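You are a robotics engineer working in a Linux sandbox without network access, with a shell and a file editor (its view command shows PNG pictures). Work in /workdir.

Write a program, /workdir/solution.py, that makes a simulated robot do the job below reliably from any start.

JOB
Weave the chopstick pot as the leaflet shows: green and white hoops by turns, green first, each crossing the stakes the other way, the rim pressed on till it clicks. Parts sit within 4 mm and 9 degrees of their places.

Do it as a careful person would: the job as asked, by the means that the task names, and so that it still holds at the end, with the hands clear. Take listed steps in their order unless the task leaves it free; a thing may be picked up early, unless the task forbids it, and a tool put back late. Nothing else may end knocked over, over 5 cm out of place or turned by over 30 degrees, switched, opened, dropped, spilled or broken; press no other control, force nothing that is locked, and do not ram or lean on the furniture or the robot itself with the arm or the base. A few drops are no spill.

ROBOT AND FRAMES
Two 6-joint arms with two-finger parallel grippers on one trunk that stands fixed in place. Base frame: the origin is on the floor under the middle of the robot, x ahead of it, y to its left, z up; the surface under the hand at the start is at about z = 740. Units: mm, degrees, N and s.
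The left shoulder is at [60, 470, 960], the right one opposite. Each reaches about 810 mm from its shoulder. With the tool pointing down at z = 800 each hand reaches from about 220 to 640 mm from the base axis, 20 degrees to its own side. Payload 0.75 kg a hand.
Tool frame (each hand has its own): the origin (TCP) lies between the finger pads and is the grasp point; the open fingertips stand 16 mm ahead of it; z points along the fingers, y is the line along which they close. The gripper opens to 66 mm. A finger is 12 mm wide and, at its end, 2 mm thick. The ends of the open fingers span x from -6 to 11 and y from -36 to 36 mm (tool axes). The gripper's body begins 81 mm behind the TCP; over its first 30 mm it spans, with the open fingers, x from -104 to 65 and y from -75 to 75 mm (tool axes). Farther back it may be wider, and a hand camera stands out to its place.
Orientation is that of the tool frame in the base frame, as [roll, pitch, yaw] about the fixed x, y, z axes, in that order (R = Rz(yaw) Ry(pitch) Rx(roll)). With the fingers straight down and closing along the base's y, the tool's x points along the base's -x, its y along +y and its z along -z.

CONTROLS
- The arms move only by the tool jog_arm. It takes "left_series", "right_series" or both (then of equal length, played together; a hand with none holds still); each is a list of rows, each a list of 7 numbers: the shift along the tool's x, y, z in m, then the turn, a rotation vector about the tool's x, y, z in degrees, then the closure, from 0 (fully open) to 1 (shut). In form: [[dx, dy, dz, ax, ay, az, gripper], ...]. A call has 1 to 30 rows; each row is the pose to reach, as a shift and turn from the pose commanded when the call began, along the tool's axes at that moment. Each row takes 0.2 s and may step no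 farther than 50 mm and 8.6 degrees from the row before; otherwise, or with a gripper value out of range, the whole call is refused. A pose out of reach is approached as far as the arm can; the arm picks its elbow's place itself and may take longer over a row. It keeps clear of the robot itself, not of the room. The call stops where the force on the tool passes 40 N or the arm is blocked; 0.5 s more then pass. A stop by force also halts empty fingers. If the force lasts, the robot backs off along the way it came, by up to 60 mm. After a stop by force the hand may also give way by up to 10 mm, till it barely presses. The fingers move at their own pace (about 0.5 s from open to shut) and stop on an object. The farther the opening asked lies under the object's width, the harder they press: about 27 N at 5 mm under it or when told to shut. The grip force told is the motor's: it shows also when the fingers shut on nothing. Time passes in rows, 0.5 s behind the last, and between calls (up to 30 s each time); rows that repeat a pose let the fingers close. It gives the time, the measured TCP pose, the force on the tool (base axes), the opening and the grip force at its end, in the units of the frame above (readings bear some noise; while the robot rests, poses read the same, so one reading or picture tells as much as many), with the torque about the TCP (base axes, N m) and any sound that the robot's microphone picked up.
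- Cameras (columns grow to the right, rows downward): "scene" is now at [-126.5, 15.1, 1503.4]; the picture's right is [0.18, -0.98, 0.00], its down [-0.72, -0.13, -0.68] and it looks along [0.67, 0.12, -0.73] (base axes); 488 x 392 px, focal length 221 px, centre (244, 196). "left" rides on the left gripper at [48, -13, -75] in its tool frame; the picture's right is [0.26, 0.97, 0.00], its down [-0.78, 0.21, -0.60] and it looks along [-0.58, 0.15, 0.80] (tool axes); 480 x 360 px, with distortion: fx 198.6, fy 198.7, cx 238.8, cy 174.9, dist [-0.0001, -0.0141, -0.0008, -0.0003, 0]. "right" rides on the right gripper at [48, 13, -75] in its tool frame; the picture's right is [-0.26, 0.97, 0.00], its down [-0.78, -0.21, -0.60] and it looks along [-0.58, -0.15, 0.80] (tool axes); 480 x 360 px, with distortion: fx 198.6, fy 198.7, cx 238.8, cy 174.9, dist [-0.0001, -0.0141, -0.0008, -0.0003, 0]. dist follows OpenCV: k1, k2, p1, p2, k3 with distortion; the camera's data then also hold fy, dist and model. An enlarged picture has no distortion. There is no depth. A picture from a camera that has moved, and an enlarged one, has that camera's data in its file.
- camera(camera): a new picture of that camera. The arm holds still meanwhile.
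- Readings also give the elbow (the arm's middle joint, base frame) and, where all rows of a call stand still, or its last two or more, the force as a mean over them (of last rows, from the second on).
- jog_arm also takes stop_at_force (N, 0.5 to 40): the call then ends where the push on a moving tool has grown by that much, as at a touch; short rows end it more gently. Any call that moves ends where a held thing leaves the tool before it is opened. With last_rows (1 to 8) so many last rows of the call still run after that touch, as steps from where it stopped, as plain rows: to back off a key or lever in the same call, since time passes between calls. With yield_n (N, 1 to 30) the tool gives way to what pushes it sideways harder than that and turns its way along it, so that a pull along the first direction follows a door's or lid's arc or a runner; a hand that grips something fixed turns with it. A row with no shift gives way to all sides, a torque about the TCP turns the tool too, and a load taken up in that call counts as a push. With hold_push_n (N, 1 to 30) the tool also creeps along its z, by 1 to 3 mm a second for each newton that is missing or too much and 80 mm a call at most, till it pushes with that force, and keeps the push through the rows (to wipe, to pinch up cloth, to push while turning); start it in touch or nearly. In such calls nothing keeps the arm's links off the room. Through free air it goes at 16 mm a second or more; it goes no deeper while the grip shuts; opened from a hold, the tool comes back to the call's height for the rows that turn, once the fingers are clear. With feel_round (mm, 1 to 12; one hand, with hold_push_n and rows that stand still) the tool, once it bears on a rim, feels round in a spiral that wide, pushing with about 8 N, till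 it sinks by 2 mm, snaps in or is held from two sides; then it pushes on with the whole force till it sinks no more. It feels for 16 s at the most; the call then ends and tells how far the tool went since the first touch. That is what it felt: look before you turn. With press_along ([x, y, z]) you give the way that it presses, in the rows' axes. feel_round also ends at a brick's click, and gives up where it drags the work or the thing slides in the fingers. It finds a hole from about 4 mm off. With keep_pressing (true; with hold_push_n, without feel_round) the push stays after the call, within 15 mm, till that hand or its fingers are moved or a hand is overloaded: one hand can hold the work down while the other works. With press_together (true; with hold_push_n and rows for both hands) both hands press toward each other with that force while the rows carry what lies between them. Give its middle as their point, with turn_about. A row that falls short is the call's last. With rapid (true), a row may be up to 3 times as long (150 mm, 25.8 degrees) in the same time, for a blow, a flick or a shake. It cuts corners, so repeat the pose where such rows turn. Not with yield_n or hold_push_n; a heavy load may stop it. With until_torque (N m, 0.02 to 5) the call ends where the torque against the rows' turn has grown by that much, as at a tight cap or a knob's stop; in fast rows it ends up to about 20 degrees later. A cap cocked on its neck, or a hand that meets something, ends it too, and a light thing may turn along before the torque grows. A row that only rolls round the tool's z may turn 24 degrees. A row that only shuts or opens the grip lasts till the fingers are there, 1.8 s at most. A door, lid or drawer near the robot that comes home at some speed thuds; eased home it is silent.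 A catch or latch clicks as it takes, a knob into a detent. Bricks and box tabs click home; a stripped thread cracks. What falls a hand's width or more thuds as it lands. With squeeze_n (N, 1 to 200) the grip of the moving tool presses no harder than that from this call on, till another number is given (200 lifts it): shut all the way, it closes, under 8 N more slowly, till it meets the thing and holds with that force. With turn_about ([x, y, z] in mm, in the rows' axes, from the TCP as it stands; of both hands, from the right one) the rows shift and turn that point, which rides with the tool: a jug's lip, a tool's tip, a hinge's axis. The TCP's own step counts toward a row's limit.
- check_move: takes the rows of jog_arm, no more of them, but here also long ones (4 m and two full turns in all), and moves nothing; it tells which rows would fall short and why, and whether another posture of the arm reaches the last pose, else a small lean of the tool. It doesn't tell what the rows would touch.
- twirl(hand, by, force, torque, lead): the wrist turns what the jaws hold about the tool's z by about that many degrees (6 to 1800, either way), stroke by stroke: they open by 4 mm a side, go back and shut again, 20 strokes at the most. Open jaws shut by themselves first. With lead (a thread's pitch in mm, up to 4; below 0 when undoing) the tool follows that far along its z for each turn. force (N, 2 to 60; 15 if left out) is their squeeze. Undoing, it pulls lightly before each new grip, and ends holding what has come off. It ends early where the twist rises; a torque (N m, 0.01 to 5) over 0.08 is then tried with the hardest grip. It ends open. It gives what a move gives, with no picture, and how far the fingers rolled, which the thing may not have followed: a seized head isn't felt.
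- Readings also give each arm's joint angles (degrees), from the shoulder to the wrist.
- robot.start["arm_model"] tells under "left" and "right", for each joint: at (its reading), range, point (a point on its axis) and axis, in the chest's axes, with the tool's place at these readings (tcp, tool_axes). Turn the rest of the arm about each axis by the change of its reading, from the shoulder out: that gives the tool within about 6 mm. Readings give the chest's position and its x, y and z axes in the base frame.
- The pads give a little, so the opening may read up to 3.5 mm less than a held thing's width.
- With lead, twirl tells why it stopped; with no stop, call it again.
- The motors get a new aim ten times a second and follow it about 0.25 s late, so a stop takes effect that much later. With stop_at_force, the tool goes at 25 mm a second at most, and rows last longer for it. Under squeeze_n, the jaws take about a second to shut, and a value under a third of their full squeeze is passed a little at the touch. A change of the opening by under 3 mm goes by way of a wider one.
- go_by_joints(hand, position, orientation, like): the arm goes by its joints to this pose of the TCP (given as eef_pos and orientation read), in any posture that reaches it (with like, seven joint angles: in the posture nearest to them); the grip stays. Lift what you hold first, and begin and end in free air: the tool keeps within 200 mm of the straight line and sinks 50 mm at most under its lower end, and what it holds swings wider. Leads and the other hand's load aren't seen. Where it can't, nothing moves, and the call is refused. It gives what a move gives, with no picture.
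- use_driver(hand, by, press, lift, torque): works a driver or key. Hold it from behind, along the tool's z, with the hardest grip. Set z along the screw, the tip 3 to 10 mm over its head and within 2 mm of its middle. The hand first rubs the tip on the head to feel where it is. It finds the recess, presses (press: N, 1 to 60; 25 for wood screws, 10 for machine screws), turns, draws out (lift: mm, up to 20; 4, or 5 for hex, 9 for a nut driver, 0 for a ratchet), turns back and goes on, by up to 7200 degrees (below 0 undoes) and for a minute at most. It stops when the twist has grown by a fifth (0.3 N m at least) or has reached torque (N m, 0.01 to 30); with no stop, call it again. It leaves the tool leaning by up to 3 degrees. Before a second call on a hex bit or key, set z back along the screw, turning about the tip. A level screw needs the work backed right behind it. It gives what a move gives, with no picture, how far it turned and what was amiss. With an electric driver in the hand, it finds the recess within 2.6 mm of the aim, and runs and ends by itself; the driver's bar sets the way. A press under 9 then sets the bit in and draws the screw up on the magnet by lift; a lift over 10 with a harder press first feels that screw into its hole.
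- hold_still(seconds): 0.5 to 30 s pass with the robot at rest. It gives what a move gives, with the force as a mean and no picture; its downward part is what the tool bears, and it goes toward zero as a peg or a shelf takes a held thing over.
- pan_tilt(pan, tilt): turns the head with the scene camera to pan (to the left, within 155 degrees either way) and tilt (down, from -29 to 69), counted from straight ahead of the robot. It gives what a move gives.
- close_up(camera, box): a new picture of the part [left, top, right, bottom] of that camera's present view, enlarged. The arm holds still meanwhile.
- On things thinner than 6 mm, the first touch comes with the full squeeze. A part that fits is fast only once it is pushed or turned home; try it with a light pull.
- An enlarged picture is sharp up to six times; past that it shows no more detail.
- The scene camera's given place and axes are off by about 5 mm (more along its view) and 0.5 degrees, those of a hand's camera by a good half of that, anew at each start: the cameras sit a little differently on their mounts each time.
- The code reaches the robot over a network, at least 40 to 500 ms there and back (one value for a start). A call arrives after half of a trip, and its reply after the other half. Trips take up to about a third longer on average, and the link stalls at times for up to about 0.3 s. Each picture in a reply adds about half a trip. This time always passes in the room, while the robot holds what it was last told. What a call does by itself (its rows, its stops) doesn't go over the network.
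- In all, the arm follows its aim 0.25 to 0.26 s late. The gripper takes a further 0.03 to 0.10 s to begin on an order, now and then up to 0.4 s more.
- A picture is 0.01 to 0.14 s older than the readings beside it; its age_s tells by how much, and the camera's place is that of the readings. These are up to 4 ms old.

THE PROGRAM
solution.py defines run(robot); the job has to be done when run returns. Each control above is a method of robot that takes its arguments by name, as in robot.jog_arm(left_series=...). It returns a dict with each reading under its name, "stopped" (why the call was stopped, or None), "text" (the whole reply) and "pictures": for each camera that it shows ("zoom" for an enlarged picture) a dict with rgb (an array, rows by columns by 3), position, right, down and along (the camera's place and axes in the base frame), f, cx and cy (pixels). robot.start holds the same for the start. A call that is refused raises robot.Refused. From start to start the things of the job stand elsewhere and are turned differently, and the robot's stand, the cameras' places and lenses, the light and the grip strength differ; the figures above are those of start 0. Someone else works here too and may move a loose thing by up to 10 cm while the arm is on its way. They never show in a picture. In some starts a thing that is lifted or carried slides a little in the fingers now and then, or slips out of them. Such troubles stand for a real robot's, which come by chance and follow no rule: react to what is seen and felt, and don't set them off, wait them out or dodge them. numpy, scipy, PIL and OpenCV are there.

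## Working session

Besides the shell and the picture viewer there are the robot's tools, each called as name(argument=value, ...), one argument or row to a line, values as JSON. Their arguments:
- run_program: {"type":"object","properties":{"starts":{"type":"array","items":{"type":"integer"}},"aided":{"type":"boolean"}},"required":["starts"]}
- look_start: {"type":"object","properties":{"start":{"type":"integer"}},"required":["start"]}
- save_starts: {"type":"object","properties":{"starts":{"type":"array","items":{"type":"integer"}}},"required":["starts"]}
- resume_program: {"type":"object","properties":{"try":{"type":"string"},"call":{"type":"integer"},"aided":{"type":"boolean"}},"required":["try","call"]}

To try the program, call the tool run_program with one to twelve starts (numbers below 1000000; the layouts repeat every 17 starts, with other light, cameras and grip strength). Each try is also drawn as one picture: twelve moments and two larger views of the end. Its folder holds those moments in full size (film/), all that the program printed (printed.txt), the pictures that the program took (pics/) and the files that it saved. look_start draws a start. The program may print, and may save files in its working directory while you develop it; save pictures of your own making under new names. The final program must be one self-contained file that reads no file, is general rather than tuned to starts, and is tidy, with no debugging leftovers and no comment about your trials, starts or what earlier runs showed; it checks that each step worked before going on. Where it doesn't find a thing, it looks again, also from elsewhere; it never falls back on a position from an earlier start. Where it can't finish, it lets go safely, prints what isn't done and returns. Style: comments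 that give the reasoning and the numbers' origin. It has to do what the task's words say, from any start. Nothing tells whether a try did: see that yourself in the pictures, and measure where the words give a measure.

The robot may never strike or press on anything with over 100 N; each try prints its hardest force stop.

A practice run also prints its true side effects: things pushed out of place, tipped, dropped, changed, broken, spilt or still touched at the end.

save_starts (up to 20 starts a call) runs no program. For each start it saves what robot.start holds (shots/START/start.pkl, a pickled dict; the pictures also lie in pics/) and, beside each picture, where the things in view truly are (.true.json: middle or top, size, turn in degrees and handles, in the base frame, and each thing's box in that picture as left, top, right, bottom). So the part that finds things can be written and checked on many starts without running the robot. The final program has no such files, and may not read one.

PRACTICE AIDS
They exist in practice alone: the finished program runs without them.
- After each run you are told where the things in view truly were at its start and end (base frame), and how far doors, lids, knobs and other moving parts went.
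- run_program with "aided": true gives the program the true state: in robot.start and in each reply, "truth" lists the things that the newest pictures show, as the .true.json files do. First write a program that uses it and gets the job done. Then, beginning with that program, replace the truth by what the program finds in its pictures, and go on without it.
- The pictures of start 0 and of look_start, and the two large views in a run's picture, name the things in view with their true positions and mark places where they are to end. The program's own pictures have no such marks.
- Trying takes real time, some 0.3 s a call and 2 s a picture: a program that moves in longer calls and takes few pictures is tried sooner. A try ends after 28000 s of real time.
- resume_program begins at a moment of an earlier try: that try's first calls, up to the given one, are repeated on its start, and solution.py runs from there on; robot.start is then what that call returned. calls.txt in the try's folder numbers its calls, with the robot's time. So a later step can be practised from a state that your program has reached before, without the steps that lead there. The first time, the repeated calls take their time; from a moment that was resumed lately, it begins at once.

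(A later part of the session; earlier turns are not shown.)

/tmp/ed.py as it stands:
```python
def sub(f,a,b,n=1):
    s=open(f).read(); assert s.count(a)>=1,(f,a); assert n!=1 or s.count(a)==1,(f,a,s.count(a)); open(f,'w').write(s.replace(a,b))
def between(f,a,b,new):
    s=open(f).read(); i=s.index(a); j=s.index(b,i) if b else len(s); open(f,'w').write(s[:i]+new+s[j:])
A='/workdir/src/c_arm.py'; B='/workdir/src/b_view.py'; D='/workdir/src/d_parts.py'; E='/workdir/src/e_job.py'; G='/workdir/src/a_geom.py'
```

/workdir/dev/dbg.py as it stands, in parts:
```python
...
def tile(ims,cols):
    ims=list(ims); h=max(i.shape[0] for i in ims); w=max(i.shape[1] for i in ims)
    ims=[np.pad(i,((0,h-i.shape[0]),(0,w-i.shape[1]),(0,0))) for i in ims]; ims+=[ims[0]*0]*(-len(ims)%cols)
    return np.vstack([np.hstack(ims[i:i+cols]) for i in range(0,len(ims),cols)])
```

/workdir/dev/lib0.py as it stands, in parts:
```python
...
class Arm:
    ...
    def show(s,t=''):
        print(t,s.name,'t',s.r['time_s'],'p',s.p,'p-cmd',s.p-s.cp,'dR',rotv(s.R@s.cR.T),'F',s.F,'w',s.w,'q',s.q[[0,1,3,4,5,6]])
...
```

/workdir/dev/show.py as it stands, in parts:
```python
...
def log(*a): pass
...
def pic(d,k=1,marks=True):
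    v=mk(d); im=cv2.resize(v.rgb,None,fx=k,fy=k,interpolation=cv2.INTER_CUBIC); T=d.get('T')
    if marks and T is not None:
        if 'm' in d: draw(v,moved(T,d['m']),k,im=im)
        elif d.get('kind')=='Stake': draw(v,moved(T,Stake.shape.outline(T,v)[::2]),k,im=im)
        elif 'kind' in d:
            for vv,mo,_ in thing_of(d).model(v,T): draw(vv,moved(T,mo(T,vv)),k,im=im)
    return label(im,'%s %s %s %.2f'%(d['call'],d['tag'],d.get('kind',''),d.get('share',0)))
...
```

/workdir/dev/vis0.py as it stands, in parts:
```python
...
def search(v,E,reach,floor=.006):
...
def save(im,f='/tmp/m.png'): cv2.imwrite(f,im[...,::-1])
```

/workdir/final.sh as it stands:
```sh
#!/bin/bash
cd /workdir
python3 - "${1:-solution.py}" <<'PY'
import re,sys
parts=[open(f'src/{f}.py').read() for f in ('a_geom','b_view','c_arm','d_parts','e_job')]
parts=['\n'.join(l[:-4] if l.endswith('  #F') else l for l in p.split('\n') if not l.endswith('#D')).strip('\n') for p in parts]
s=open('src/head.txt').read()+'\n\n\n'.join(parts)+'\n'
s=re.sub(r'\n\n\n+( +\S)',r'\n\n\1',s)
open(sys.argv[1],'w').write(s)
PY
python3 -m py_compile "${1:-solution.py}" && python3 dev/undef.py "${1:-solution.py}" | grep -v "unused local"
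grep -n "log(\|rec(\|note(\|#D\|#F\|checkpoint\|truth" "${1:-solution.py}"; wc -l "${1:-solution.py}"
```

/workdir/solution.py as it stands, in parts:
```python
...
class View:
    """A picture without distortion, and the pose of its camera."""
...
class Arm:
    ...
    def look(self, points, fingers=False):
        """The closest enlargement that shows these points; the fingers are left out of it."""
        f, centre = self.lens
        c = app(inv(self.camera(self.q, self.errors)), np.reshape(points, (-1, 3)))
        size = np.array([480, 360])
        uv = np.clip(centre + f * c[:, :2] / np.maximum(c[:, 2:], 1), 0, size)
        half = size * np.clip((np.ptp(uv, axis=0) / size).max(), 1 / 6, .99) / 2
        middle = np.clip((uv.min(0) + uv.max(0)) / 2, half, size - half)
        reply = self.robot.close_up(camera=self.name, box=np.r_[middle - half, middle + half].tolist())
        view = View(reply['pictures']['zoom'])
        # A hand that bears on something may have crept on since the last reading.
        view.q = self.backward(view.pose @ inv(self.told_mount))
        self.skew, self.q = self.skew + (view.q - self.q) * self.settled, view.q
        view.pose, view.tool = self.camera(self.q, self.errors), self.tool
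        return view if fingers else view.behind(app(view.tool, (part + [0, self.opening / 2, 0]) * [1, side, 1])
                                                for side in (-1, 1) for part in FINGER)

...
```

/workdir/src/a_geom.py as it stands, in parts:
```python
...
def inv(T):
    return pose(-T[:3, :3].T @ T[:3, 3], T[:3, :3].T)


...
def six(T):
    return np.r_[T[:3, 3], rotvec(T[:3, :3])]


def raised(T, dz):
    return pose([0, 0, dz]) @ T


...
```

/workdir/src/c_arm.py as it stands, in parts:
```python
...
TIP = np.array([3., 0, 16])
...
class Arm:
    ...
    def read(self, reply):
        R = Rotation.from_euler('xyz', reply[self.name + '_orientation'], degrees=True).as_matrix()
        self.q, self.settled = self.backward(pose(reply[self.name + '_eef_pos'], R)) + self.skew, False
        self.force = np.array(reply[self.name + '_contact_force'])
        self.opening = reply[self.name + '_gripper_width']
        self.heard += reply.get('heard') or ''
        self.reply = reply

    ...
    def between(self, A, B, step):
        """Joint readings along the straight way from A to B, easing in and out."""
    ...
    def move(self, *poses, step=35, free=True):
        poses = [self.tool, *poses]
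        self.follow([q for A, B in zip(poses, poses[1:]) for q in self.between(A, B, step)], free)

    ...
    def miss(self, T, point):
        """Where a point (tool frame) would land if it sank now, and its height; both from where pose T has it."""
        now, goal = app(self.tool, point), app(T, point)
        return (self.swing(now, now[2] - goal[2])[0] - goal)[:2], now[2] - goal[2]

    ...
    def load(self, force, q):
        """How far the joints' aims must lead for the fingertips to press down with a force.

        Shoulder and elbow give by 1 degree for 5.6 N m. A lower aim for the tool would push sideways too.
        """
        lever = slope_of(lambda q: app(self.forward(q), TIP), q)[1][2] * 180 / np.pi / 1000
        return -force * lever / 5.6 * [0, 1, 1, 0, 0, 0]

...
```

View /tmp/m.png

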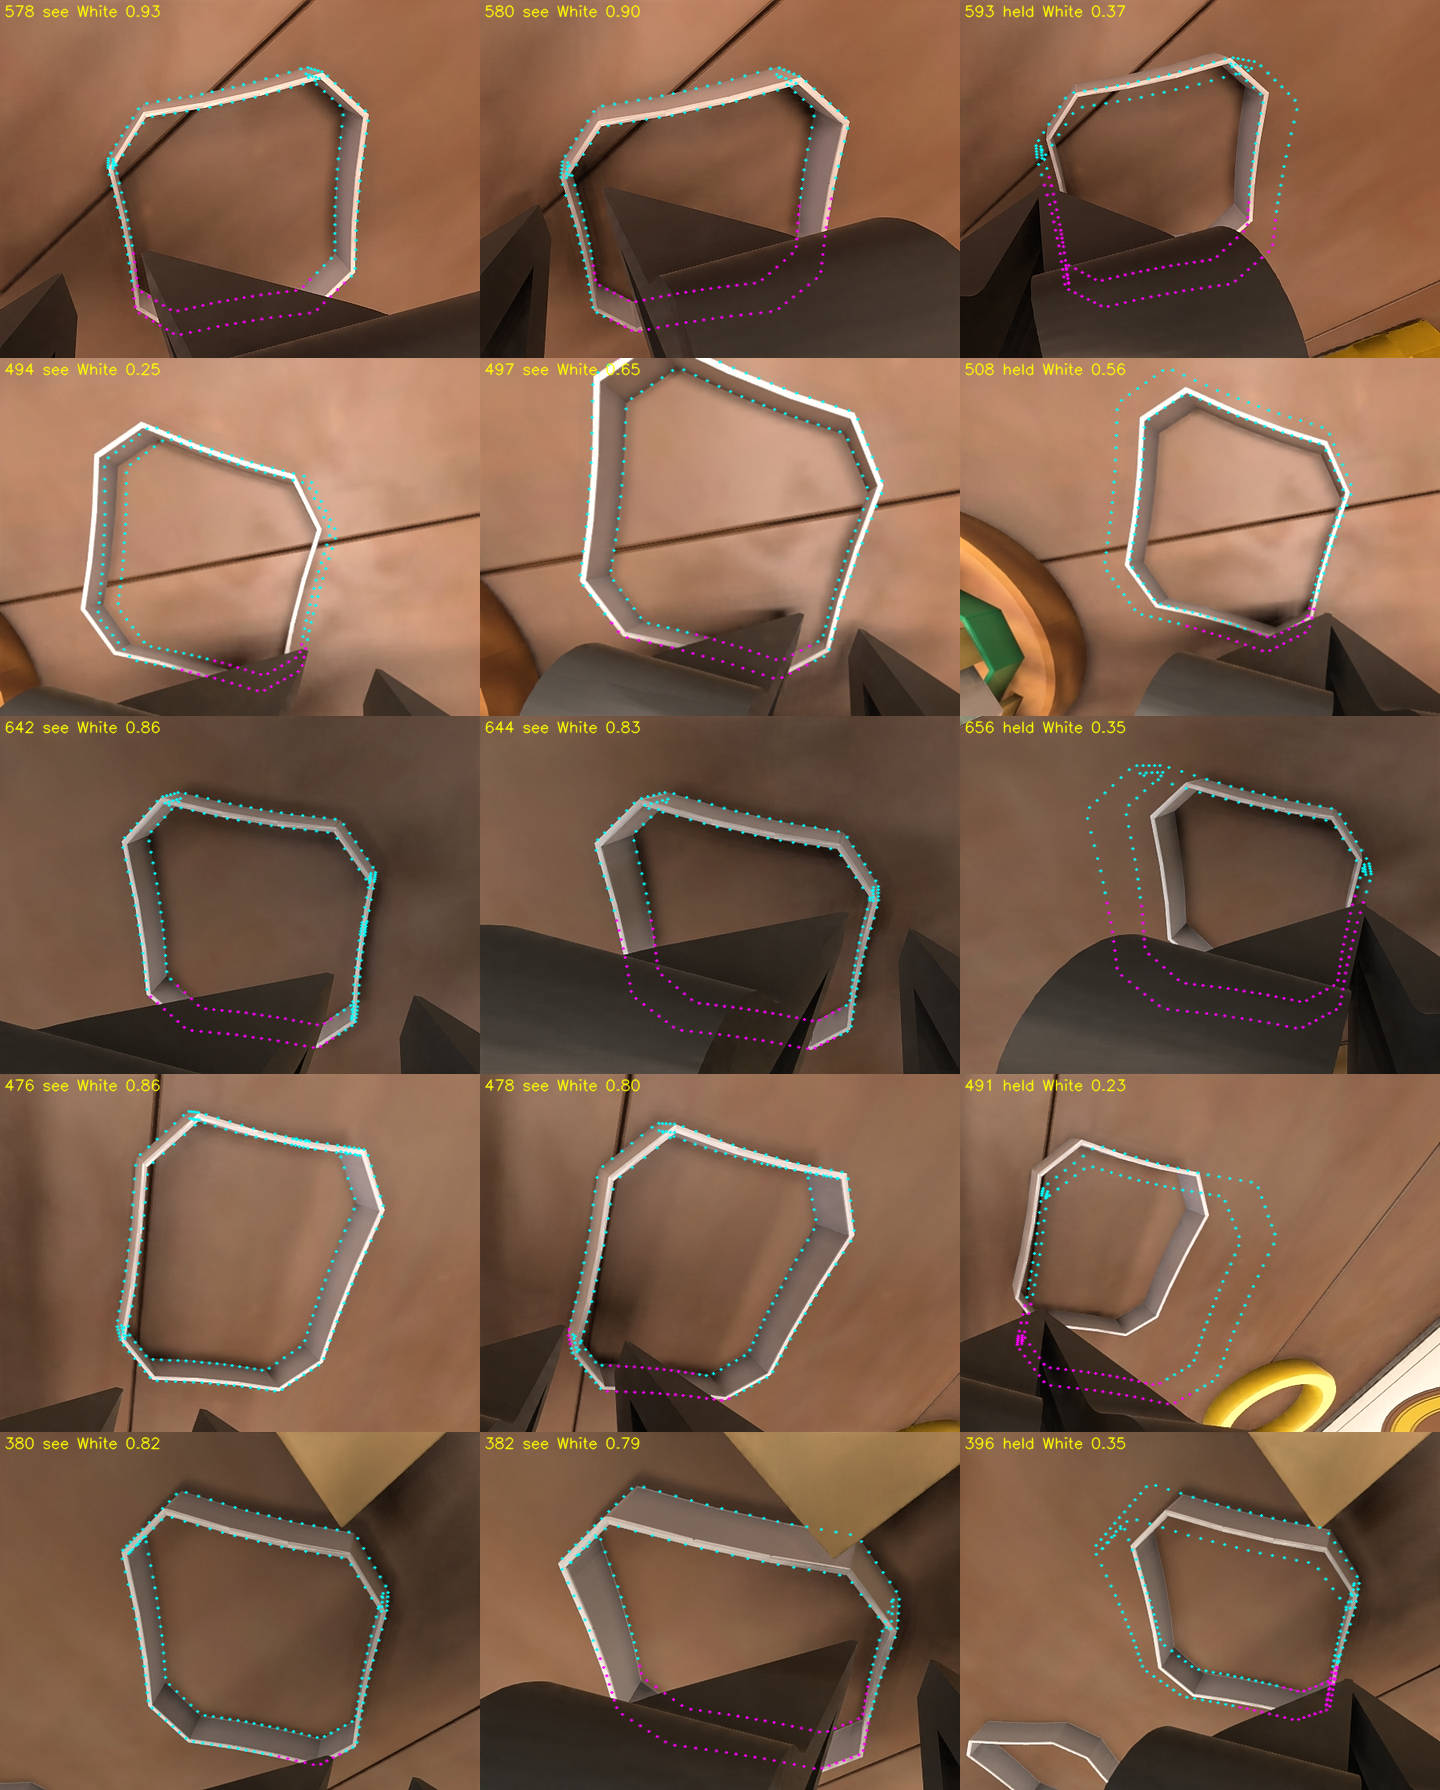

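```bash
cd /workdir; python3 - <<'EOF'
exec(open('/tmp/ed.py').read())
between(E,"        # Stretched out, the arm may stop 3 mm short;","        # The pads centre it along their closing axis.",'''        arm.move(T, step=8)
        log('  at', six(inv(arm.tool) @ T))  #D
        # Stretched out, the arm may stop 3 mm short; by the next time it has learnt that.
        for _ in range(2):
            if arm.miss(T, TIP)[1] > 1.5:
                arm.move(raised(T, 10), step=8)
                arm.move(T, step=8)
                log('  at', six(inv(arm.tool) @ T))  #D
''')
EOF
sed -n 1,122p src/c_arm.py; cat runs/02[5-8]*/printed.txt | grep -c "has not clicked"; ls -d runs/02[5-8]* | wc -l
cat > /tmp/x.py <<'EOF'
import sys
sys.argv=sys.argv[:1]
exec(open('/workdir/dev/show.py').read())
ims=[]
for run,a,b in (('033_start100',693,720),('034_start125',736,765)):
    ds=[d for d in load(run) if 'pose' in d and a<d['call']<b]
    print([(d['call'],d['tag']) for d in ds])
    ims+=[pic(d,1,False) for d in ds[-4:]]
save(tile(ims,4))
EOF
python3 /tmp/x.py
```

```text
# ---------------------------------------------------------------- arms

# Links, from robot.start["arm_model"]: shoulder to elbow, elbow to wrist, wrist to TCP.
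UPPER, FORE, HAND = 305.9, 300., 199.8
# The middle of the fingertips. This and the finger's shape are from the hand cameras' pictures.
TIP = np.array([3., 0, 16])
# Their corner on the camera's side, which touches first when the hand leans out.
HEEL = np.array([7.9, 0, 16])
# A finger: corners (x, y from its pad outward, z) of the wedge and of the knuckle behind it.
FINGER = [np.array([[x, y, z] for xs, ys, z in part for x in xs for y in ys], float) for part in (
    [((-3, 9), (-.5, 4), 17), ((-25, 19), (-.5, 25), -34)],
    [((-40, 19), (0, 25), -34), ((-45, 28), (5, 27), -43), ((-45, 28), (5, 30), -62)])]
# The edges of its outline: the back, the end and the lower side.
FINGER_EDGES = np.vstack([line([7.9, 3.3, 16], [13.7, 15.1, -12], 14), line([-1.65, .35, 16], [7.9, .35, 16], 12),
                          line([-11.6, 3, -12], [-1.65, .35, 16], 14)])
# Corners of the gripper's body, from the task's figures, and of its camera.
BODY = np.array([[x, side * y, z] for x, y, z in ((-104, 75, -81), (65, 75, -81), (80, 35, -56)) for side in (-1, 1)], float)
TABLE = 740
# x and z of the front edge of the robot's own deck, from check_move.
DECK = 160, 890
SHOULDER = np.eye(6)[1]


def clearance(T, opening, points):
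    """How far the hand at pose T stays off these points, and its body off the table and the robot's own deck."""
    x, y, z = app(inv(T), points).T
    half = opening / 2
    behind, ahead, aside = (np.interp(z, [-81, -80, -56, -55, -35, -34, 17], sizes) for sizes in (
        [104, 45, 45, 45, 45, 25, 3], [80, 80, 80, 28, 28, 19, 9], [75, *[half + 30] * 4, half + 25, half + 4]))
    body = app(T, BODY)
    return min(np.max([-behind - x, x - ahead, abs(y) - aside, z - 17], 0).min(), body[:, 2].min() - TABLE,
               np.maximum(body[:, 0] - DECK[0], body[:, 2] - DECK[1]).min())


class Arm:
    """One arm with its camera, made to go where it is told to within a millimetre.

    Joints are counted as waist, shoulder, elbow, roll, wrist and spin. Two things stand
    between a command and the tool. Friction leaves each joint behind its aim by an amount
    that depends on the way it last moved (lag); the aims are led by that much. And the
    readings are off by some degrees (errors); pictures of level things show by how much.
    """

    def __init__(self, robot, name):
        self.robot, self.name = robot, name
        self.side = 1 if name == 'left' else -1
        self.shoulder = np.array([60, 470 * self.side, 960.])
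        # The camera's told place and the told pose differ by up to a millimetre; skew makes them agree.
        self.heard, self.skew = '', np.zeros(6)
        self.read(robot.start)
        self.aim, self.closure = self.forward(self.q), 0.
        first = View(robot.start['pictures'][name])
        self.lens = first.f, first.centre
        self.mount = self.told_mount = inv(self.aim) @ first.pose
        # Reading minus aim after moving up (first row) and down; refined with every move.
        self.lag = np.array([[-.15, -.2, 0, -.15, -.2, -.3], [.15, 2., .85, .15, .1, .3]])
        # The six joints' errors, and x, y and yaw of the thing in view; the task tells of 2 to 6 degrees.
        self.errors, self.doubt = np.zeros(9), np.diag([1.5, 1.5, 1.5, 3, 3, 3, 0, 0, 0]) ** 2
        self.keep_errors()
        # What the fingers hold, its pose in the tool's frame, and the opening that lets it go.
        self.held = self.hold = self.release = None

    # ---- kinematics

    def forward(self, q):
        upper = rot([0, 0, q[0]]) @ rot([0, q[1], 0])
        fore = upper @ rot([0, q[2], 0])
        tool = fore @ rot([0, 0, q[3]]) @ rot([0, q[4], 0]) @ rot([0, 0, q[5]])
        return pose(self.shoulder + UPPER * upper[:, 2] + FORE * fore[:, 2] + HAND * tool[:, 2], tool)

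    def wrist(self, T):
        return T[:3, 3] - HAND * T[:3, 2] - self.shoulder

    def backward(self, T):
        """Joints for a pose; one out of reach gives the stretched arm."""
        w = self.wrist(T)
        d = np.clip(norm(w), 50, UPPER + FORE - .01)
        shoulder = np.degrees(np.arctan2(norm(w[:2]), w[2])
                              - np.arccos((UPPER ** 2 + d * d - FORE ** 2) / (2 * UPPER * d)))
        elbow = np.degrees(np.arccos((d * d - UPPER ** 2 - FORE ** 2) / (2 * UPPER * FORE)))
        rest = (rot([0, 0, heading(w)]) @ rot([0, shoulder + elbow, 0])).T @ T[:3, :3]
        return np.r_[heading(w), shoulder, elbow, Rotation.from_matrix(rest).as_euler('ZYZ', degrees=True)]

    def joints(self, T):
        return self.backward(T) - self.errors[:6]

    @property
    def tool(self):
        return self.forward(self.q + self.errors[:6])

    @property
    def cruise(self):
        """Height of the TCP on its way: the fingertips and what they hold clear the stakes by 20 mm."""
        return 1062 if isinstance(self.held, Stake) else 955

    def reaches(self, T, spare=10):
        """Whether a pose is within reach, with a bend left in the elbow and room in the joints.

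        The shoulder's range ends at 81 degrees (its reading counts 11 less), and the aims lead by up to 3.
        """
        q, w = self.joints(T), self.wrist(T)
        return (norm(w[:2]) > 150 and norm(w) < UPPER + FORE - spare
                and q[1] < 78 and abs(q[3]) < 80 and 12 < q[4] < 120 and abs(q[5]) < 160)

    def within(self, T):
        """The pose, drawn toward the shoulder as far as it takes to be in reach."""
        w = self.wrist(T)
        over = norm(w[:2]) - np.sqrt((UPPER + FORE - 10) ** 2 - w[2] ** 2)
        return pose(max(over, 0) * way(heading(-w))) @ T

    def distance(self, T):
        return norm(T[:2, 3] - self.shoulder[:2])

    def bearing(self, T):
        """Direction from a place toward the shoulder: the tool's yaw with no spin."""
        return heading(self.shoulder[:2] - T[:2, 3])

    # ---- seeing

    def camera(self, q, errors):
        return self.forward(q + errors[:6]) @ self.mount

5
31
[(695, 'see'), (697, 'held'), (708, 'held'), (712, 'rim'), (718, 'rim')]
[(738, 'see'), (740, 'held'), (753, 'held'), (757, 'rim'), (763, 'rim')]
```

View /tmp/m.png

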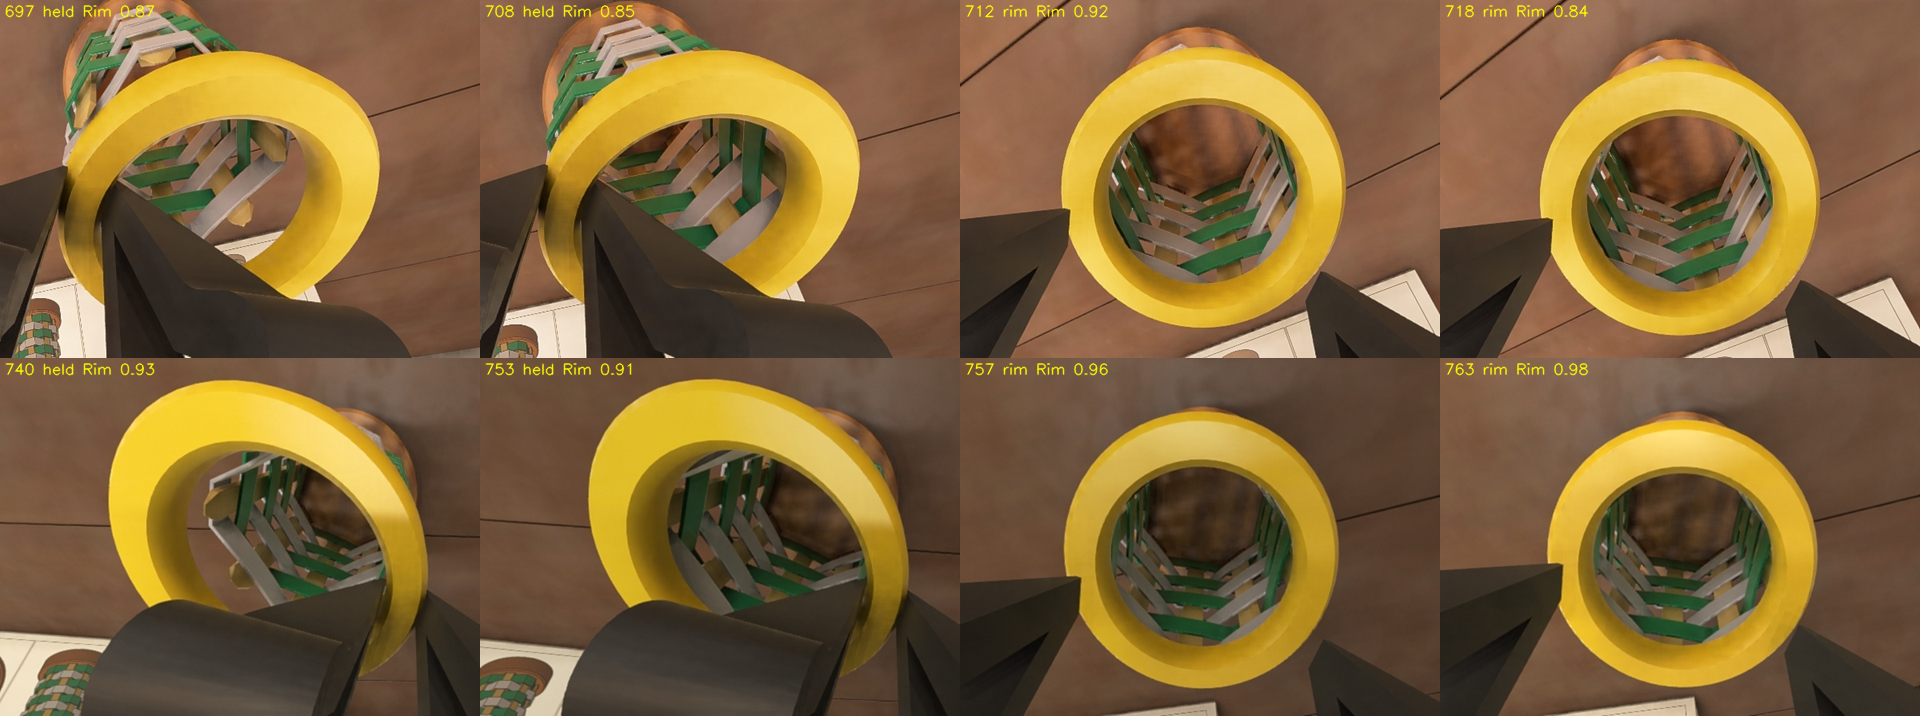

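```bash
cd /workdir; cat > /tmp/clicks.py <<'EOF'
import glob,re,numpy as np
np.set_printoptions(precision=1,suppress=True,linewidth=200)
def arrs(l): return [np.array(s.split(),float) for s in re.findall(r'\[([-\d. e]+)\]',l)]
rows=[]
for f in sorted(glob.glob('runs/0[23]*/log.txt')):
    L=open(f).read().split('\n')
    for i,l in enumerate(L):
        if ' weave 8 rim' not in l: continue
        deep=rim=po=None; presses=[]; rims=[]; downs=[]; snap=''
        for l2 in L[i+1:]:
            if ' weave 8' in l2 or 'TROUBLE' in l2: break
            if re.search(r'\d    poised \[',l2): po=arrs(l2)[0]; downs=[]
            if '    down [' in l2: downs.append(arrs(l2)[0][2])
            if ' deep [' in l2: deep=arrs(l2)
            if '  rim [' in l2: rims.append(arrs(l2)[0])
            if '  press ' in l2: presses.append(l2)
            if 'snap' in l2 and not snap: snap='snap@%d'%len(presses) if deep else 'snap-early'
        if deep and rims: rows.append((snap or 'NONE',f.split('/')[1],po[:2],np.array(downs),deep[0][:5],deep[1],rims[0][:3],np.array([sum(r[2] for r in rims[1:])])))
for r in sorted(rows,key=lambda r:(r[0],r[4][2])): print(*r)
EOF
python3 /tmp/clicks.py
```

```text
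NONE 026_start8 [1.4 1. ] [-3.4 -6.8] [ 0.4 -0.  -7.7 -1.1 -0.8] [-6.2  5.1  0.5] [-1.1  7.  -4.5] [-8.3]
NONE 024_start27 [2.  1.1] [-3.5 -7.7] [-1.1 -1.3 -7.3  0.6  1.7] [-13.8   7.5  -2.2] [-2.7  3.7 -5.1] [-1.2]
NONE 026_start3 [-2.   0.2] [-4.7] [-0.4 -0.7 -6.7 -0.5 -1.6] [-13.5  10.1  -0.1] [-1.3  0.9  0.8] [0.1]
NONE 027_start40 [-0.8 -0.2] [-5.3] [ 0.3  0.1 -6.3  0.5 -1.2] [-15.    9.3  -2. ] [-1.7 -0.8  0. ] [-4.4]
NONE 034_start125 [-0.4 -0.9] [-5.7] [ 0.1  0.7 -5.6  1.1  0. ] [-5.   1.4  3.5] [-1.7  1.6  0.1] [-2.8]
NONE 026_start5 [1.1 0.3] [-4.] [-0.1  1.6 -5.   0.3  0.1] [-3.4  2.7  3.4] [ 0.1  1.5 -0.4] [-1.5]
NONE 027_start33 [ 0.9 -0.7] [-4.3] [ 0.2  0.8 -5.   0.1  0.2] [-7.3  4.6  2.1] [ 0.2  0.4 -1.5] [-1.7]
NONE 033_start100 [ 0.3 -0.8] [-5.2] [-1.3  1.4 -4.9  0.4  0.9] [-9.1 10.4 -1.4] [-0.1  2.5 -2. ] [-0.2]
NONE 026_start27 [ 1.1 -1.5] [-3.5] [ 0.1  0.5 -4.3  0.  -0.3] [ 1.2 -0.9  5.2] [ 0.1 -2.3  1.6] [-1.5]
snap-early 034_start105 [ 0.8 -0.4] [-2.2 -6.6] [-0.9  0.2 -6.3 -0.1 -0.3] [-13.1  10.9   1.3] [-0.6  0.8 -0.3] [0]
snap-early 033_start131 [ 0.6 -1.3] [-3.3 -6.2] [ 0.4  0.2 -5.4 -0.3  0.1] [-5.1  3.2  3.2] [-0.5  0.5 -0.1] [0]
snap@0 027_start34 [ 1.9 -0.8] [-1.6 -6.8] [ 0.5  1.1 -7.  -1.1 -0.6] [-13.5   8.8  -2.1] [ 0.4 -0.1 -0.7] [-0.9]
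snap@0 034_start113 [ 0.5 -0.3] [-1.4 -6.8] [-0.9  0.5 -6.9  0.1  0.8] [-12.8   8.2  -2. ] [ 0.3  1.2 -0.9] [-1.2]
snap@0 026_start15 [-1.   1.9] [-4. -7.] [ 0.2 -0.1 -6.7 -1.4 -1. ] [-12.2  13.   -0.5] [-1.3  1.6  1.2] [-1.]
snap@0 024_start18 [ 1.2 -0.2] [-1.5 -5.8] [-0.4 -0.4 -6.2 -0.8 -2.1] [-11.    9.6  -0.7] [-1.1 -2.2 -0.1] [-0.6]
snap@0 026_start7 [-1.4  0.4] [-6.8] [-0.6  1.  -6.   0.6 -0.6] [-12.6  14.   -1.2] [-1.1  0.1  0. ] [-1.2]
snap@0 027_start31 [ 0.7 -1.6] [-2.7 -6.9] [ 1.9  0.6 -6.   0.4  2.1] [-4.3  5.   2.1] [ 1.8  0.5 -1. ] [-1.3]
snap@0 027_start36 [ 1.2 -0.1] [-3.6 -6.3] [-1.   0.1 -5.9  0.6  1.3] [-4.2  4.9  2.3] [-0.4 -1.2 -2.4] [1.7]
snap@0 033_start112 [ 0.7 -1.4] [-4.8] [ 0.3  0.3 -5.7  0.7  0.9] [-4.6  2.4  1.8] [-1.6  0.4  0.5] [-1.1]
snap@0 027_start37 [ 0.5 -1.3] [-2.6 -5.6] [-0.5  0.1 -5.6 -0.7  1.5] [-2.9 -0.1  3.6] [-0.4 -1.7 -0.5] [-0.8]
snap@0 027_start41 [ 0.8 -1. ] [-3.4 -6.2] [-0.2 -0.3 -5.4  0.7  0.7] [-1.8  0.3  5.1] [-1.5 -0.5  0.7] [-1.]
snap@0 024_start0 [ 1.  -0.9] [-4.9 -5.5] [ 0.6 -0.7 -5.4 -0.9  1.1] [ 0.6 -0.9  5.3] [ 0.  -0.6 -0.3] [-1.]
snap@0 027_start33 [-0.2 -1.4] [-5.1] [-0.7  0.4 -5.3  1.2  0.1] [-4.4  2.8  2.5] [-0.2  0.1  0.2] [-0.9]
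snap@0 034_start111 [0.4 0.1] [-0.9 -4.8] [-1.2  0.4 -5.2  0.3  0.8] [-14.6  11.7  -1.4] [1.1 0.2 1. ] [-1.2]
snap@0 024_start14 [-0.2 -1.5] [-3.5] [-0.5  0.  -5.1  0.1 -0.6] [-7.1  6.6  1.6] [-1.  -0.3 -1. ] [-0.8]
snap@0 027_start32 [ 0.2 -1.4] [-3.7 -6.4] [-0.2 -0.2 -5.   0.1  2.3] [-10.6  12.8  -1.4] [ 0.6 -1.7 -1. ] [-0.2]
snap@0 024_start19 [-0.8 -1.5] [-4.8] [-0.6  0.8 -4.7  0.2 -0.2] [-12.2  14.1  -1.5] [-2.   1.4  0.8] [-1.]
snap@0 033_start101 [ 1.6 -1.3] [-4.6] [-0.2  0.1 -4.7  0.1  0.2] [-4.9  2.7  1.4] [0.2 0.5 0.4] [-1.1]
snap@0 034_start116 [ 0.5 -1.6] [-2.5 -4. ] [ 1.3  1.1 -4.6  0.9  0.3] [-5.4  5.6  1.9] [0.3 1.1 0.1] [-1.3]
snap@0 027_start38 [-1.1 -0.5] [-5.3] [ 0.8  0.6 -4.5 -0.2  2.9] [-10.6  11.7  -1.9] [-1.1  1.5 -1.4] [-0.6]
snap@0 034_start132 [ 0.5 -1.6] [-4.1] [ 0.8 -0.8 -4.5  0.6  0.2] [-11.4  15.4  -3. ] [-0.1 -1.8  0.4] [-0.8]
snap@0 024_start11 [-0.5  0. ] [-3.9] [ 1.1 -0.5 -4.2  0.4  0.3] [-4.9  2.2  2.1] [0.2 1.3 1.4] [-0.1]
snap@0 024_start23 [-0.2 -1.5] [-4.4] [-1.2  0.3 -4.2 -0.1  0.1] [-19.5   7.   -2.5] [-0.1 -0.7  3.5] [-2.8]
snap@0 027_start42 [ 1.2 -1. ] [-4.7] [-1.4  1.3 -4.2 -1.6 -0.2] [-7.2  8.1  0.7] [-0.9  1.7 -1.5] [-0.3]
snap@0 027_start35 [-1.6  1.2] [-2.1 -5.2] [ 0.1  0.8 -4.1 -1.5 -0.8] [-4.4  4.8  2.1] [ 0.7 -1.1 -0.9] [-0.8]
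snap@0 024_start30 [0.7 0.2] [-3.3] [-0.2  0.2 -4.  -0.1 -0.5] [-0.6  1.   4.7] [ 1.8 -4.   1. ] [-1.1]
snap@0 031_start43 [1.5 0.6] [-3.9] [ 0.2  0.9 -4.   0.1  0.1] [-1.   1.7  3.5] [ 1.2 -0.4 -1.2] [-1.3]
snap@0 024_start16 [ 1.  -1.1] [-3.6] [ 0.3 -0.5 -4.   0.4  0.6] [-4.   1.4  1.5] [-0.4 -0.3  0.5] [-0.6]
snap@0 024_start21 [ 0.4 -1.5] [-3.6] [ 0.3  0.5 -3.7 -0.1  0.1] [-2.5  4.7  2.5] [0.6 0.1 0.7] [-1.2]
snap@0 031_start46 [0.6 0.3] [-3.] [-0.5  0.8 -3.7 -0.7  0.4] [-5.1  4.7  2.7] [ 1.2 -0.7  0.6] [-1.1]
snap@0 031_start45 [ 0.8 -0.1] [-3.2] [-0.2  0.4 -3.6 -0.3  0.6] [-3.9  1.6  3.2] [ 1.4 -0.9  0.3] [-1.1]
snap@0 026_start8 [ 1.  -1.4] [-3.8] [-0.3  0.2 -3.6  0.3  0.3] [-7.7  7.   2. ] [0.1 0.2 3. ] [-1.8]
snap@0 026_start5 [ 1.5 -1.2] [-3.5] [-0.4 -0.  -3.5  1.   0.2] [-7.2  3.7  0.8] [-0.9 -0.4  1.4] [-1.3]
snap@0 034_start125 [ 0.4 -0.6] [-3.9] [ 0.1  0.2 -3.4  0.   0. ] [-1.9  0.3  3.6] [ 1.1 -0.1  0.5] [-0.9]
snap@0 033_start107 [-0.6 -0.4] [-3.2] [ 0.2 -0.  -3.4  0.1 -0.2] [-6.1  1.8  1.3] [ 0.5 -0.5  0.3] [-1.4]
snap@0 031_start39 [ 0.4 -1. ] [-3.9] [-0.6 -0.4 -3.3  0.2 -0.7] [-7.8  0.1  1.6] [ 0.3 -1.8  0.8] [-1.7]
snap@0 027_start40 [1.2 0.4] [-3.6] [ 1.1 -0.3 -3.  -0.2  0.4] [-1.8  2.   2. ] [ 0.8  2.5 -1.6] [2.3]
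snap@0 033_start100 [-0.2 -1.8] [-2.8] [-0.4  0.  -2.9  0.2  0.1] [-3.7  3.3  1.4] [-0.6 -1.1  1.8] [-1.]
snap@0 034_start103 [ 0.6 -0.3] [-2.5] [ 0.6 -0.3 -2.8  0.2  0.2] [-1.4  0.7  4.3] [-0.3 -0.1  0.9] [-1.1]
snap@1 031_start52 [-0.6  0.8] [-1.4 -7.5] [ 1.  -1.  -7.2 -0.4 -0.9] [-14.5  18.6  -3.1] [ 0.3 -2.1 -2.9] [2.4]
snap@1 024_start29 [ 0.1 -1.1] [-1.6] [-0.3 -0.9 -3.5  0.1  0.8] [-2.2  0.5  2.9] [ 0.2 -1.3 -5. ] [2.]
snap@1 027_start39 [-1.1 -0. ] [-1.7 -3.7] [ 1.1  0.2 -3.  -0.5 -0.5] [-17.    8.7   1.8] [-2.8  2.7  2. ] [-7.]
snap@2 024_start9 [ 0.  -0.6] [-2.6 -6.5] [ 0.2  0.9 -6.6  0.7  0.9] [-9.8  9.1 -0.5] [-0.3 -0.3 -4.4] [1.2]
snap@2 022_start15 [-0.5 -1.4] [-4.1] [-1.4 -1.4 -4.7  1.  -1.1] [-4.8  3.   1.4] [-1.7  0.1 -2.3] [-5.4]
```

```bash
cd /workdir; sed -n '705,712p' runs/033_start100/calls.txt; grep -l heard runs/03*/calls.txt | head -2; cat dev/rec.py | head -50; grep -B6 -A6 snap runs/034_start105/log.txt | cut -c1-140 | grep -v trim; sed -n '/ lift rim /,/lay down/p' runs/034_start125/log.txt | cut -c1-140
```

```text
705 1192.6 s jog_arm
706 1192.6 s close_up
707 1194.8 s jog_arm
708 1194.8 s close_up
709 1196.7 s jog_arm
710 1198.6 s jog_arm
711 1200.6 s jog_arm
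712 1200.6 s close_up
import os, traceback
REC=[]; TRUTH=[None]; CALLS=[0]; NOW=[0.]; STOP_AFTER=None; RESUME=None
_LOG=open('log.txt','w')
def log(*a):
    print('%4d %5.0f'%(CALLS[0],NOW[0]),*[round(float(x),2) if isinstance(x,(float,np.floating)) else x for x in a],file=_LOG,flush=True)
_RECF=open('rec.pk','wb')
def rec(tag,v=None,**k):
    d=dict(tag=tag,call=CALLS[0],**k)
    if v is not None and TRUTH[0] is not None: d['truth']=TRUTH[0]
    if 'thing' in d: d['kind']=type(d['thing']).__name__; t=d.pop('thing'); d['state']=dict(pose=t.pose,filled=getattr(t,'filled',None),rings=[type(r).__name__ for r in getattr(t,'rings',[])])
    if v is not None: d.update(png=cv2.imencode('.png',v.rgb)[1],f=v.f,centre=v.centre,pose=v.pose,q=v.q,tool=v.tool,hidden=cv2.imencode('.png',v.hidden)[1])
    pickle.dump(d,_RECF); _RECF.flush()
def note(arm):
    r=arm.reply; extra={k:v for k,v in r.items() if 'sound' in k or 'hear' in k}
    lines=[l for l in r['text'].split('\n') if not l.startswith(('left_','right_','time_s','chest','head pan','left joints','right joints'))]
    if r['stopped'] or lines or extra: log('  !!',arm.name,r['stopped'],lines,extra)
class Counted:
    def __init__(s,robot): s._r=robot; s.start=robot.start; s.Refused=robot.Refused
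    def __getattr__(s,n):
        f=getattr(s._r,n)
        def g(**k):
            r=f(**k); CALLS[0]+=1; TRUTH[0]=r.get('truth',TRUTH[0]); NOW[0]=r.get('time_s',NOW[0]); return r
        return g
def _pack(x,seen):
    if type(x).__name__=='Counted': return ('robot',)
    if type(x).__name__ in ('Job','Arm','Pot','Rack','Green','White','Rim','Stake'):
        if id(x) in seen: return ('ref',id(x))
        seen.add(id(x)); return ('obj',id(x),type(x).__name__,{k:_pack(v,seen) for k,v in x.__dict__.items() if k!='reply'})
    if type(x) in (list,tuple): return ('seq',type(x).__name__,[_pack(v,seen) for v in x])
    return ('val',x)
def _unpack(p,robot,objs):
    if p[0]=='robot': return robot
    if p[0]=='ref': return objs[p[1]]
    if p[0]=='obj':
        o=objs[p[1]]=object.__new__(globals()[p[2]])
        for k,v in p[3].items(): setattr(o,k,_unpack(v,robot,objs))
        return o
    if p[0]=='seq': return {'list':list,'tuple':tuple}[p[1]](_unpack(v,robot,objs) for v in p[2])
    return p[1]
class Enough(Exception): pass
def checkpoint(job):
    os.makedirs('cp',exist_ok=True); pickle.dump(_pack(job,set()),open('cp/%d.pkl'%CALLS[0],'wb')); log('--- step')
    if TRUTH[0] is not None: pickle.dump(dict(tag='truth',call=CALLS[0],truth=TRUTH[0]),_RECF); _RECF.flush()
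    if STOP_AFTER and STOP_AFTER(job): raise Enough
def make(robot):
    robot=Counted(robot)
    if robot.start['time_s']<1: return Job(robot)
    def when(r): return float([l for l in open('/workdir/runs/%s/calls.txt'%r[0]) if l.split()[0]==str(r[1])][0].split()[1])
    r=min(RESUME,key=lambda r:abs(when(r)-robot.start['time_s']))
    CALLS[0]=r[1]; job=_unpack(pickle.load(open('/workdir/runs/%s/cp/%d.pkl'%r,'rb')),robot,{})
 631  1041      poised [-0.11  0.23] 15.0
 631  1041    poised [ 0.8  -0.44 15.   -1.3  -1.1  -0.01]
 632  1043    down [ 0.26 -0.02 -2.21  0.04  0.26 -0.  ] [-2.1  0.3  3.7]
 633  1043     held rim [-0.14  0.05  0.53 -0.38 -0.49 -4.11] 0.89 12.8
 633  1043    seen [ 0.1  -0.4  -1.63 -0.37 -0.31 -4.13] -1.95 -1.31
 634  1045   !! left None ['heard: snap'] {'heard': 'snap'}
 634  1045    down [-0.69  0.49 -6.6   0.03  0.23 -4.01] [-13.1  10.9   1.3]
 635  1045     held rim [-0.18  0.05  0.12 -0.16 -0.45  3.93] 0.83 12.8
 635  1045    seen [-0.95  0.21 -6.28 -0.11 -0.26 -0.17] -6.45 -6.1
 635  1045    deep [-0.95  0.21 -6.28 -0.11 -0.26 -0.17] [-13.1  10.9   1.3]
 637  1049 --- step
 639  1051   rim [-0.63  0.82 -0.31 -0.46 -0.36 -0.21] 0.98
 816  1618 lift rim [-30.82  40.58  65.95  -1.8   72.94  12.42] [ 3. 38.  4.]
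 818  1622   rim [-0.82  1.6   0.21 -0.21 -1.    3.94] 0.95
 819  1624       trim [ 1.47 -0.41] 5.47 [ 0.01 -0.21 -0.72  0.11  0.48 -0.09]
 820  1627       trim [-0.38 -0.44] -1.39 [-0.03  0.17 -0.02 -0.08  0.04  0.02]
 821  1629   at [ 0.4   0.06  2.21 -0.04  0.12  0.08]
 824  1633     held rim [-1.12  0.15 -2.62  0.49 -0.29  3.09] 0.83 11.2
 824  1633 TROUBLE the rim has not clicked
 824  1633 --- step
 826  1638 rise left [-0.01  0.07  1.2   0.07 -0.47  0.  ]
 826  1638 --- step
 826  1638 lay down [360.   355.   754.     0.     0.    49.62]
```

```bash
cd /workdir; python3 - <<'EOF'
exec(open('/tmp/ed.py').read())
sub(A,'''        view = View(reply['pictures']['zoom'])
        # A hand that bears on something may have crept on since the last reading.
''','''        view = View(reply['pictures']['zoom'])
        # A hand that bears on something may have crept on since the last reading, and made it click.
        self.heard += reply.get('heard') or ''
''')
EOF
./final.sh; cp -r src /tmp/src_035; cp solution.py /tmp/solution_035.py; sed -n 1,60p solution.py; grep -n -A5 "def see_top" solution.py; awk 'length>125' solution.py | wc -l; grep -n -i "start [0-9]\|trial\|run [0-9]\|earlier\|open(\|pickle\|debug" solution.py; timeout 400 python3 dev/plan_test.py "[1,5,9,11]" 0 | cut -c1-260
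```

```text
unused def run
212:        log = np.log(cv2.GaussianBlur(self.rgb.astype(np.float32), (0, 0), .8) + 12)
1941 solution.py
"""Weaves the chopstick pot: eight stakes into the foot, green and white hoops by turns, then the rim.

The arms' readings are off by several millimetres and degrees, and a slot takes a stake from only
1.1 mm off. So every part is measured by laying its outline onto an enlarged picture of a hand
camera, and each such sighting also corrects the arm's readings. The work goes in steps that
check their own result; a step that fails raises a Trouble, and the next ones put it right.
"""
import copy
import itertools
from collections import namedtuple

import cv2
import numpy as np
from scipy.spatial.transform import Rotation


class Trouble(Exception):
    """A check failed: the step has to be tried anew."""


class Slip(Trouble):
    """The fingers no longer hold what they took."""


class Lost(Trouble):
    """A thing isn't where it was. If none is named, the whole table has to be looked over again."""

    def __init__(self, message, thing=None):
        super().__init__(message)
        self.thing = thing


# ---------------------------------------------------------------- geometry
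# Units are mm and degrees. A pose is a 4 x 4 matrix.

def rot(v):
    return cv2.Rodrigues(np.radians(np.array(v, float)))[0]


def rotvec(R):
    return Rotation.from_matrix(R).as_rotvec(degrees=True)


def pose(p=(0, 0, 0), R=np.eye(3)):
    T = np.eye(4)
    T[:3, :3], T[:3, 3] = R, p
    return T


def spin(angle):
    return pose(R=rot([0, 0, angle]))


def inv(T):
    return pose(-T[:3, :3].T @ T[:3, 3], T[:3, :3].T)


def app(T, points):
    return np.asarray(points, float) @ T[:3, :3].T + T[:3, 3]

1556:    def see_top(self, arm, T):
1557-        view = arm.look(app(T, np.vstack([box(14, 14, 5), box(14, 14, -35)])))
1558-        return Stake.measure_top(view, T)
1559-
1560-    def take_stake(self):
1561-        """The nearest comes first, so no stake stands in the way out."""
6
1 drag-fL99/5>495 pot495 5 6 4 7 3 0 2 1 [g] [w0/18] [g] wR>612 [w8/13] [g] wR>612 wL>321 [w] [g0/18] wR>612 [w8/13] drag-rR197/30>591 [r15/15] 10s
5 gL>401 drag-fL254/20>490 pot490 1 0 2 7 3 6 4/9 slide67@-37/0 5 slide67@3/0 [g] [w] [g] wR>539 [w] [g] wR>539 [w] [g] wR>539 [w] drag-rR112/35>635 [r15/15] 8s
9 gL>435 drag-fL160/20>501 pot501 1 0 2 7 3 6/9 slide84@-57/0 4 5 slide84@3/0 [g] wR>603 [w] [g] wR>592 [w8/8] [g] wR>592 [w8/8] [g] wR>592 [w8/8] drag-rR206/20>571 [r8/8] 9s
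11 gL>580 gL22/22>667 drag-fL192/35>502 pot502 2 1 3 0 4 slide94@-97/0 7 5 6 slide94@3/0 [g] [w15/23] [g] wR>668 [w8/13] [g] wR12/12>581 [w] [g0/18] wR12/12>612 [w] drag-rR171/40>615 [r] 11s
```

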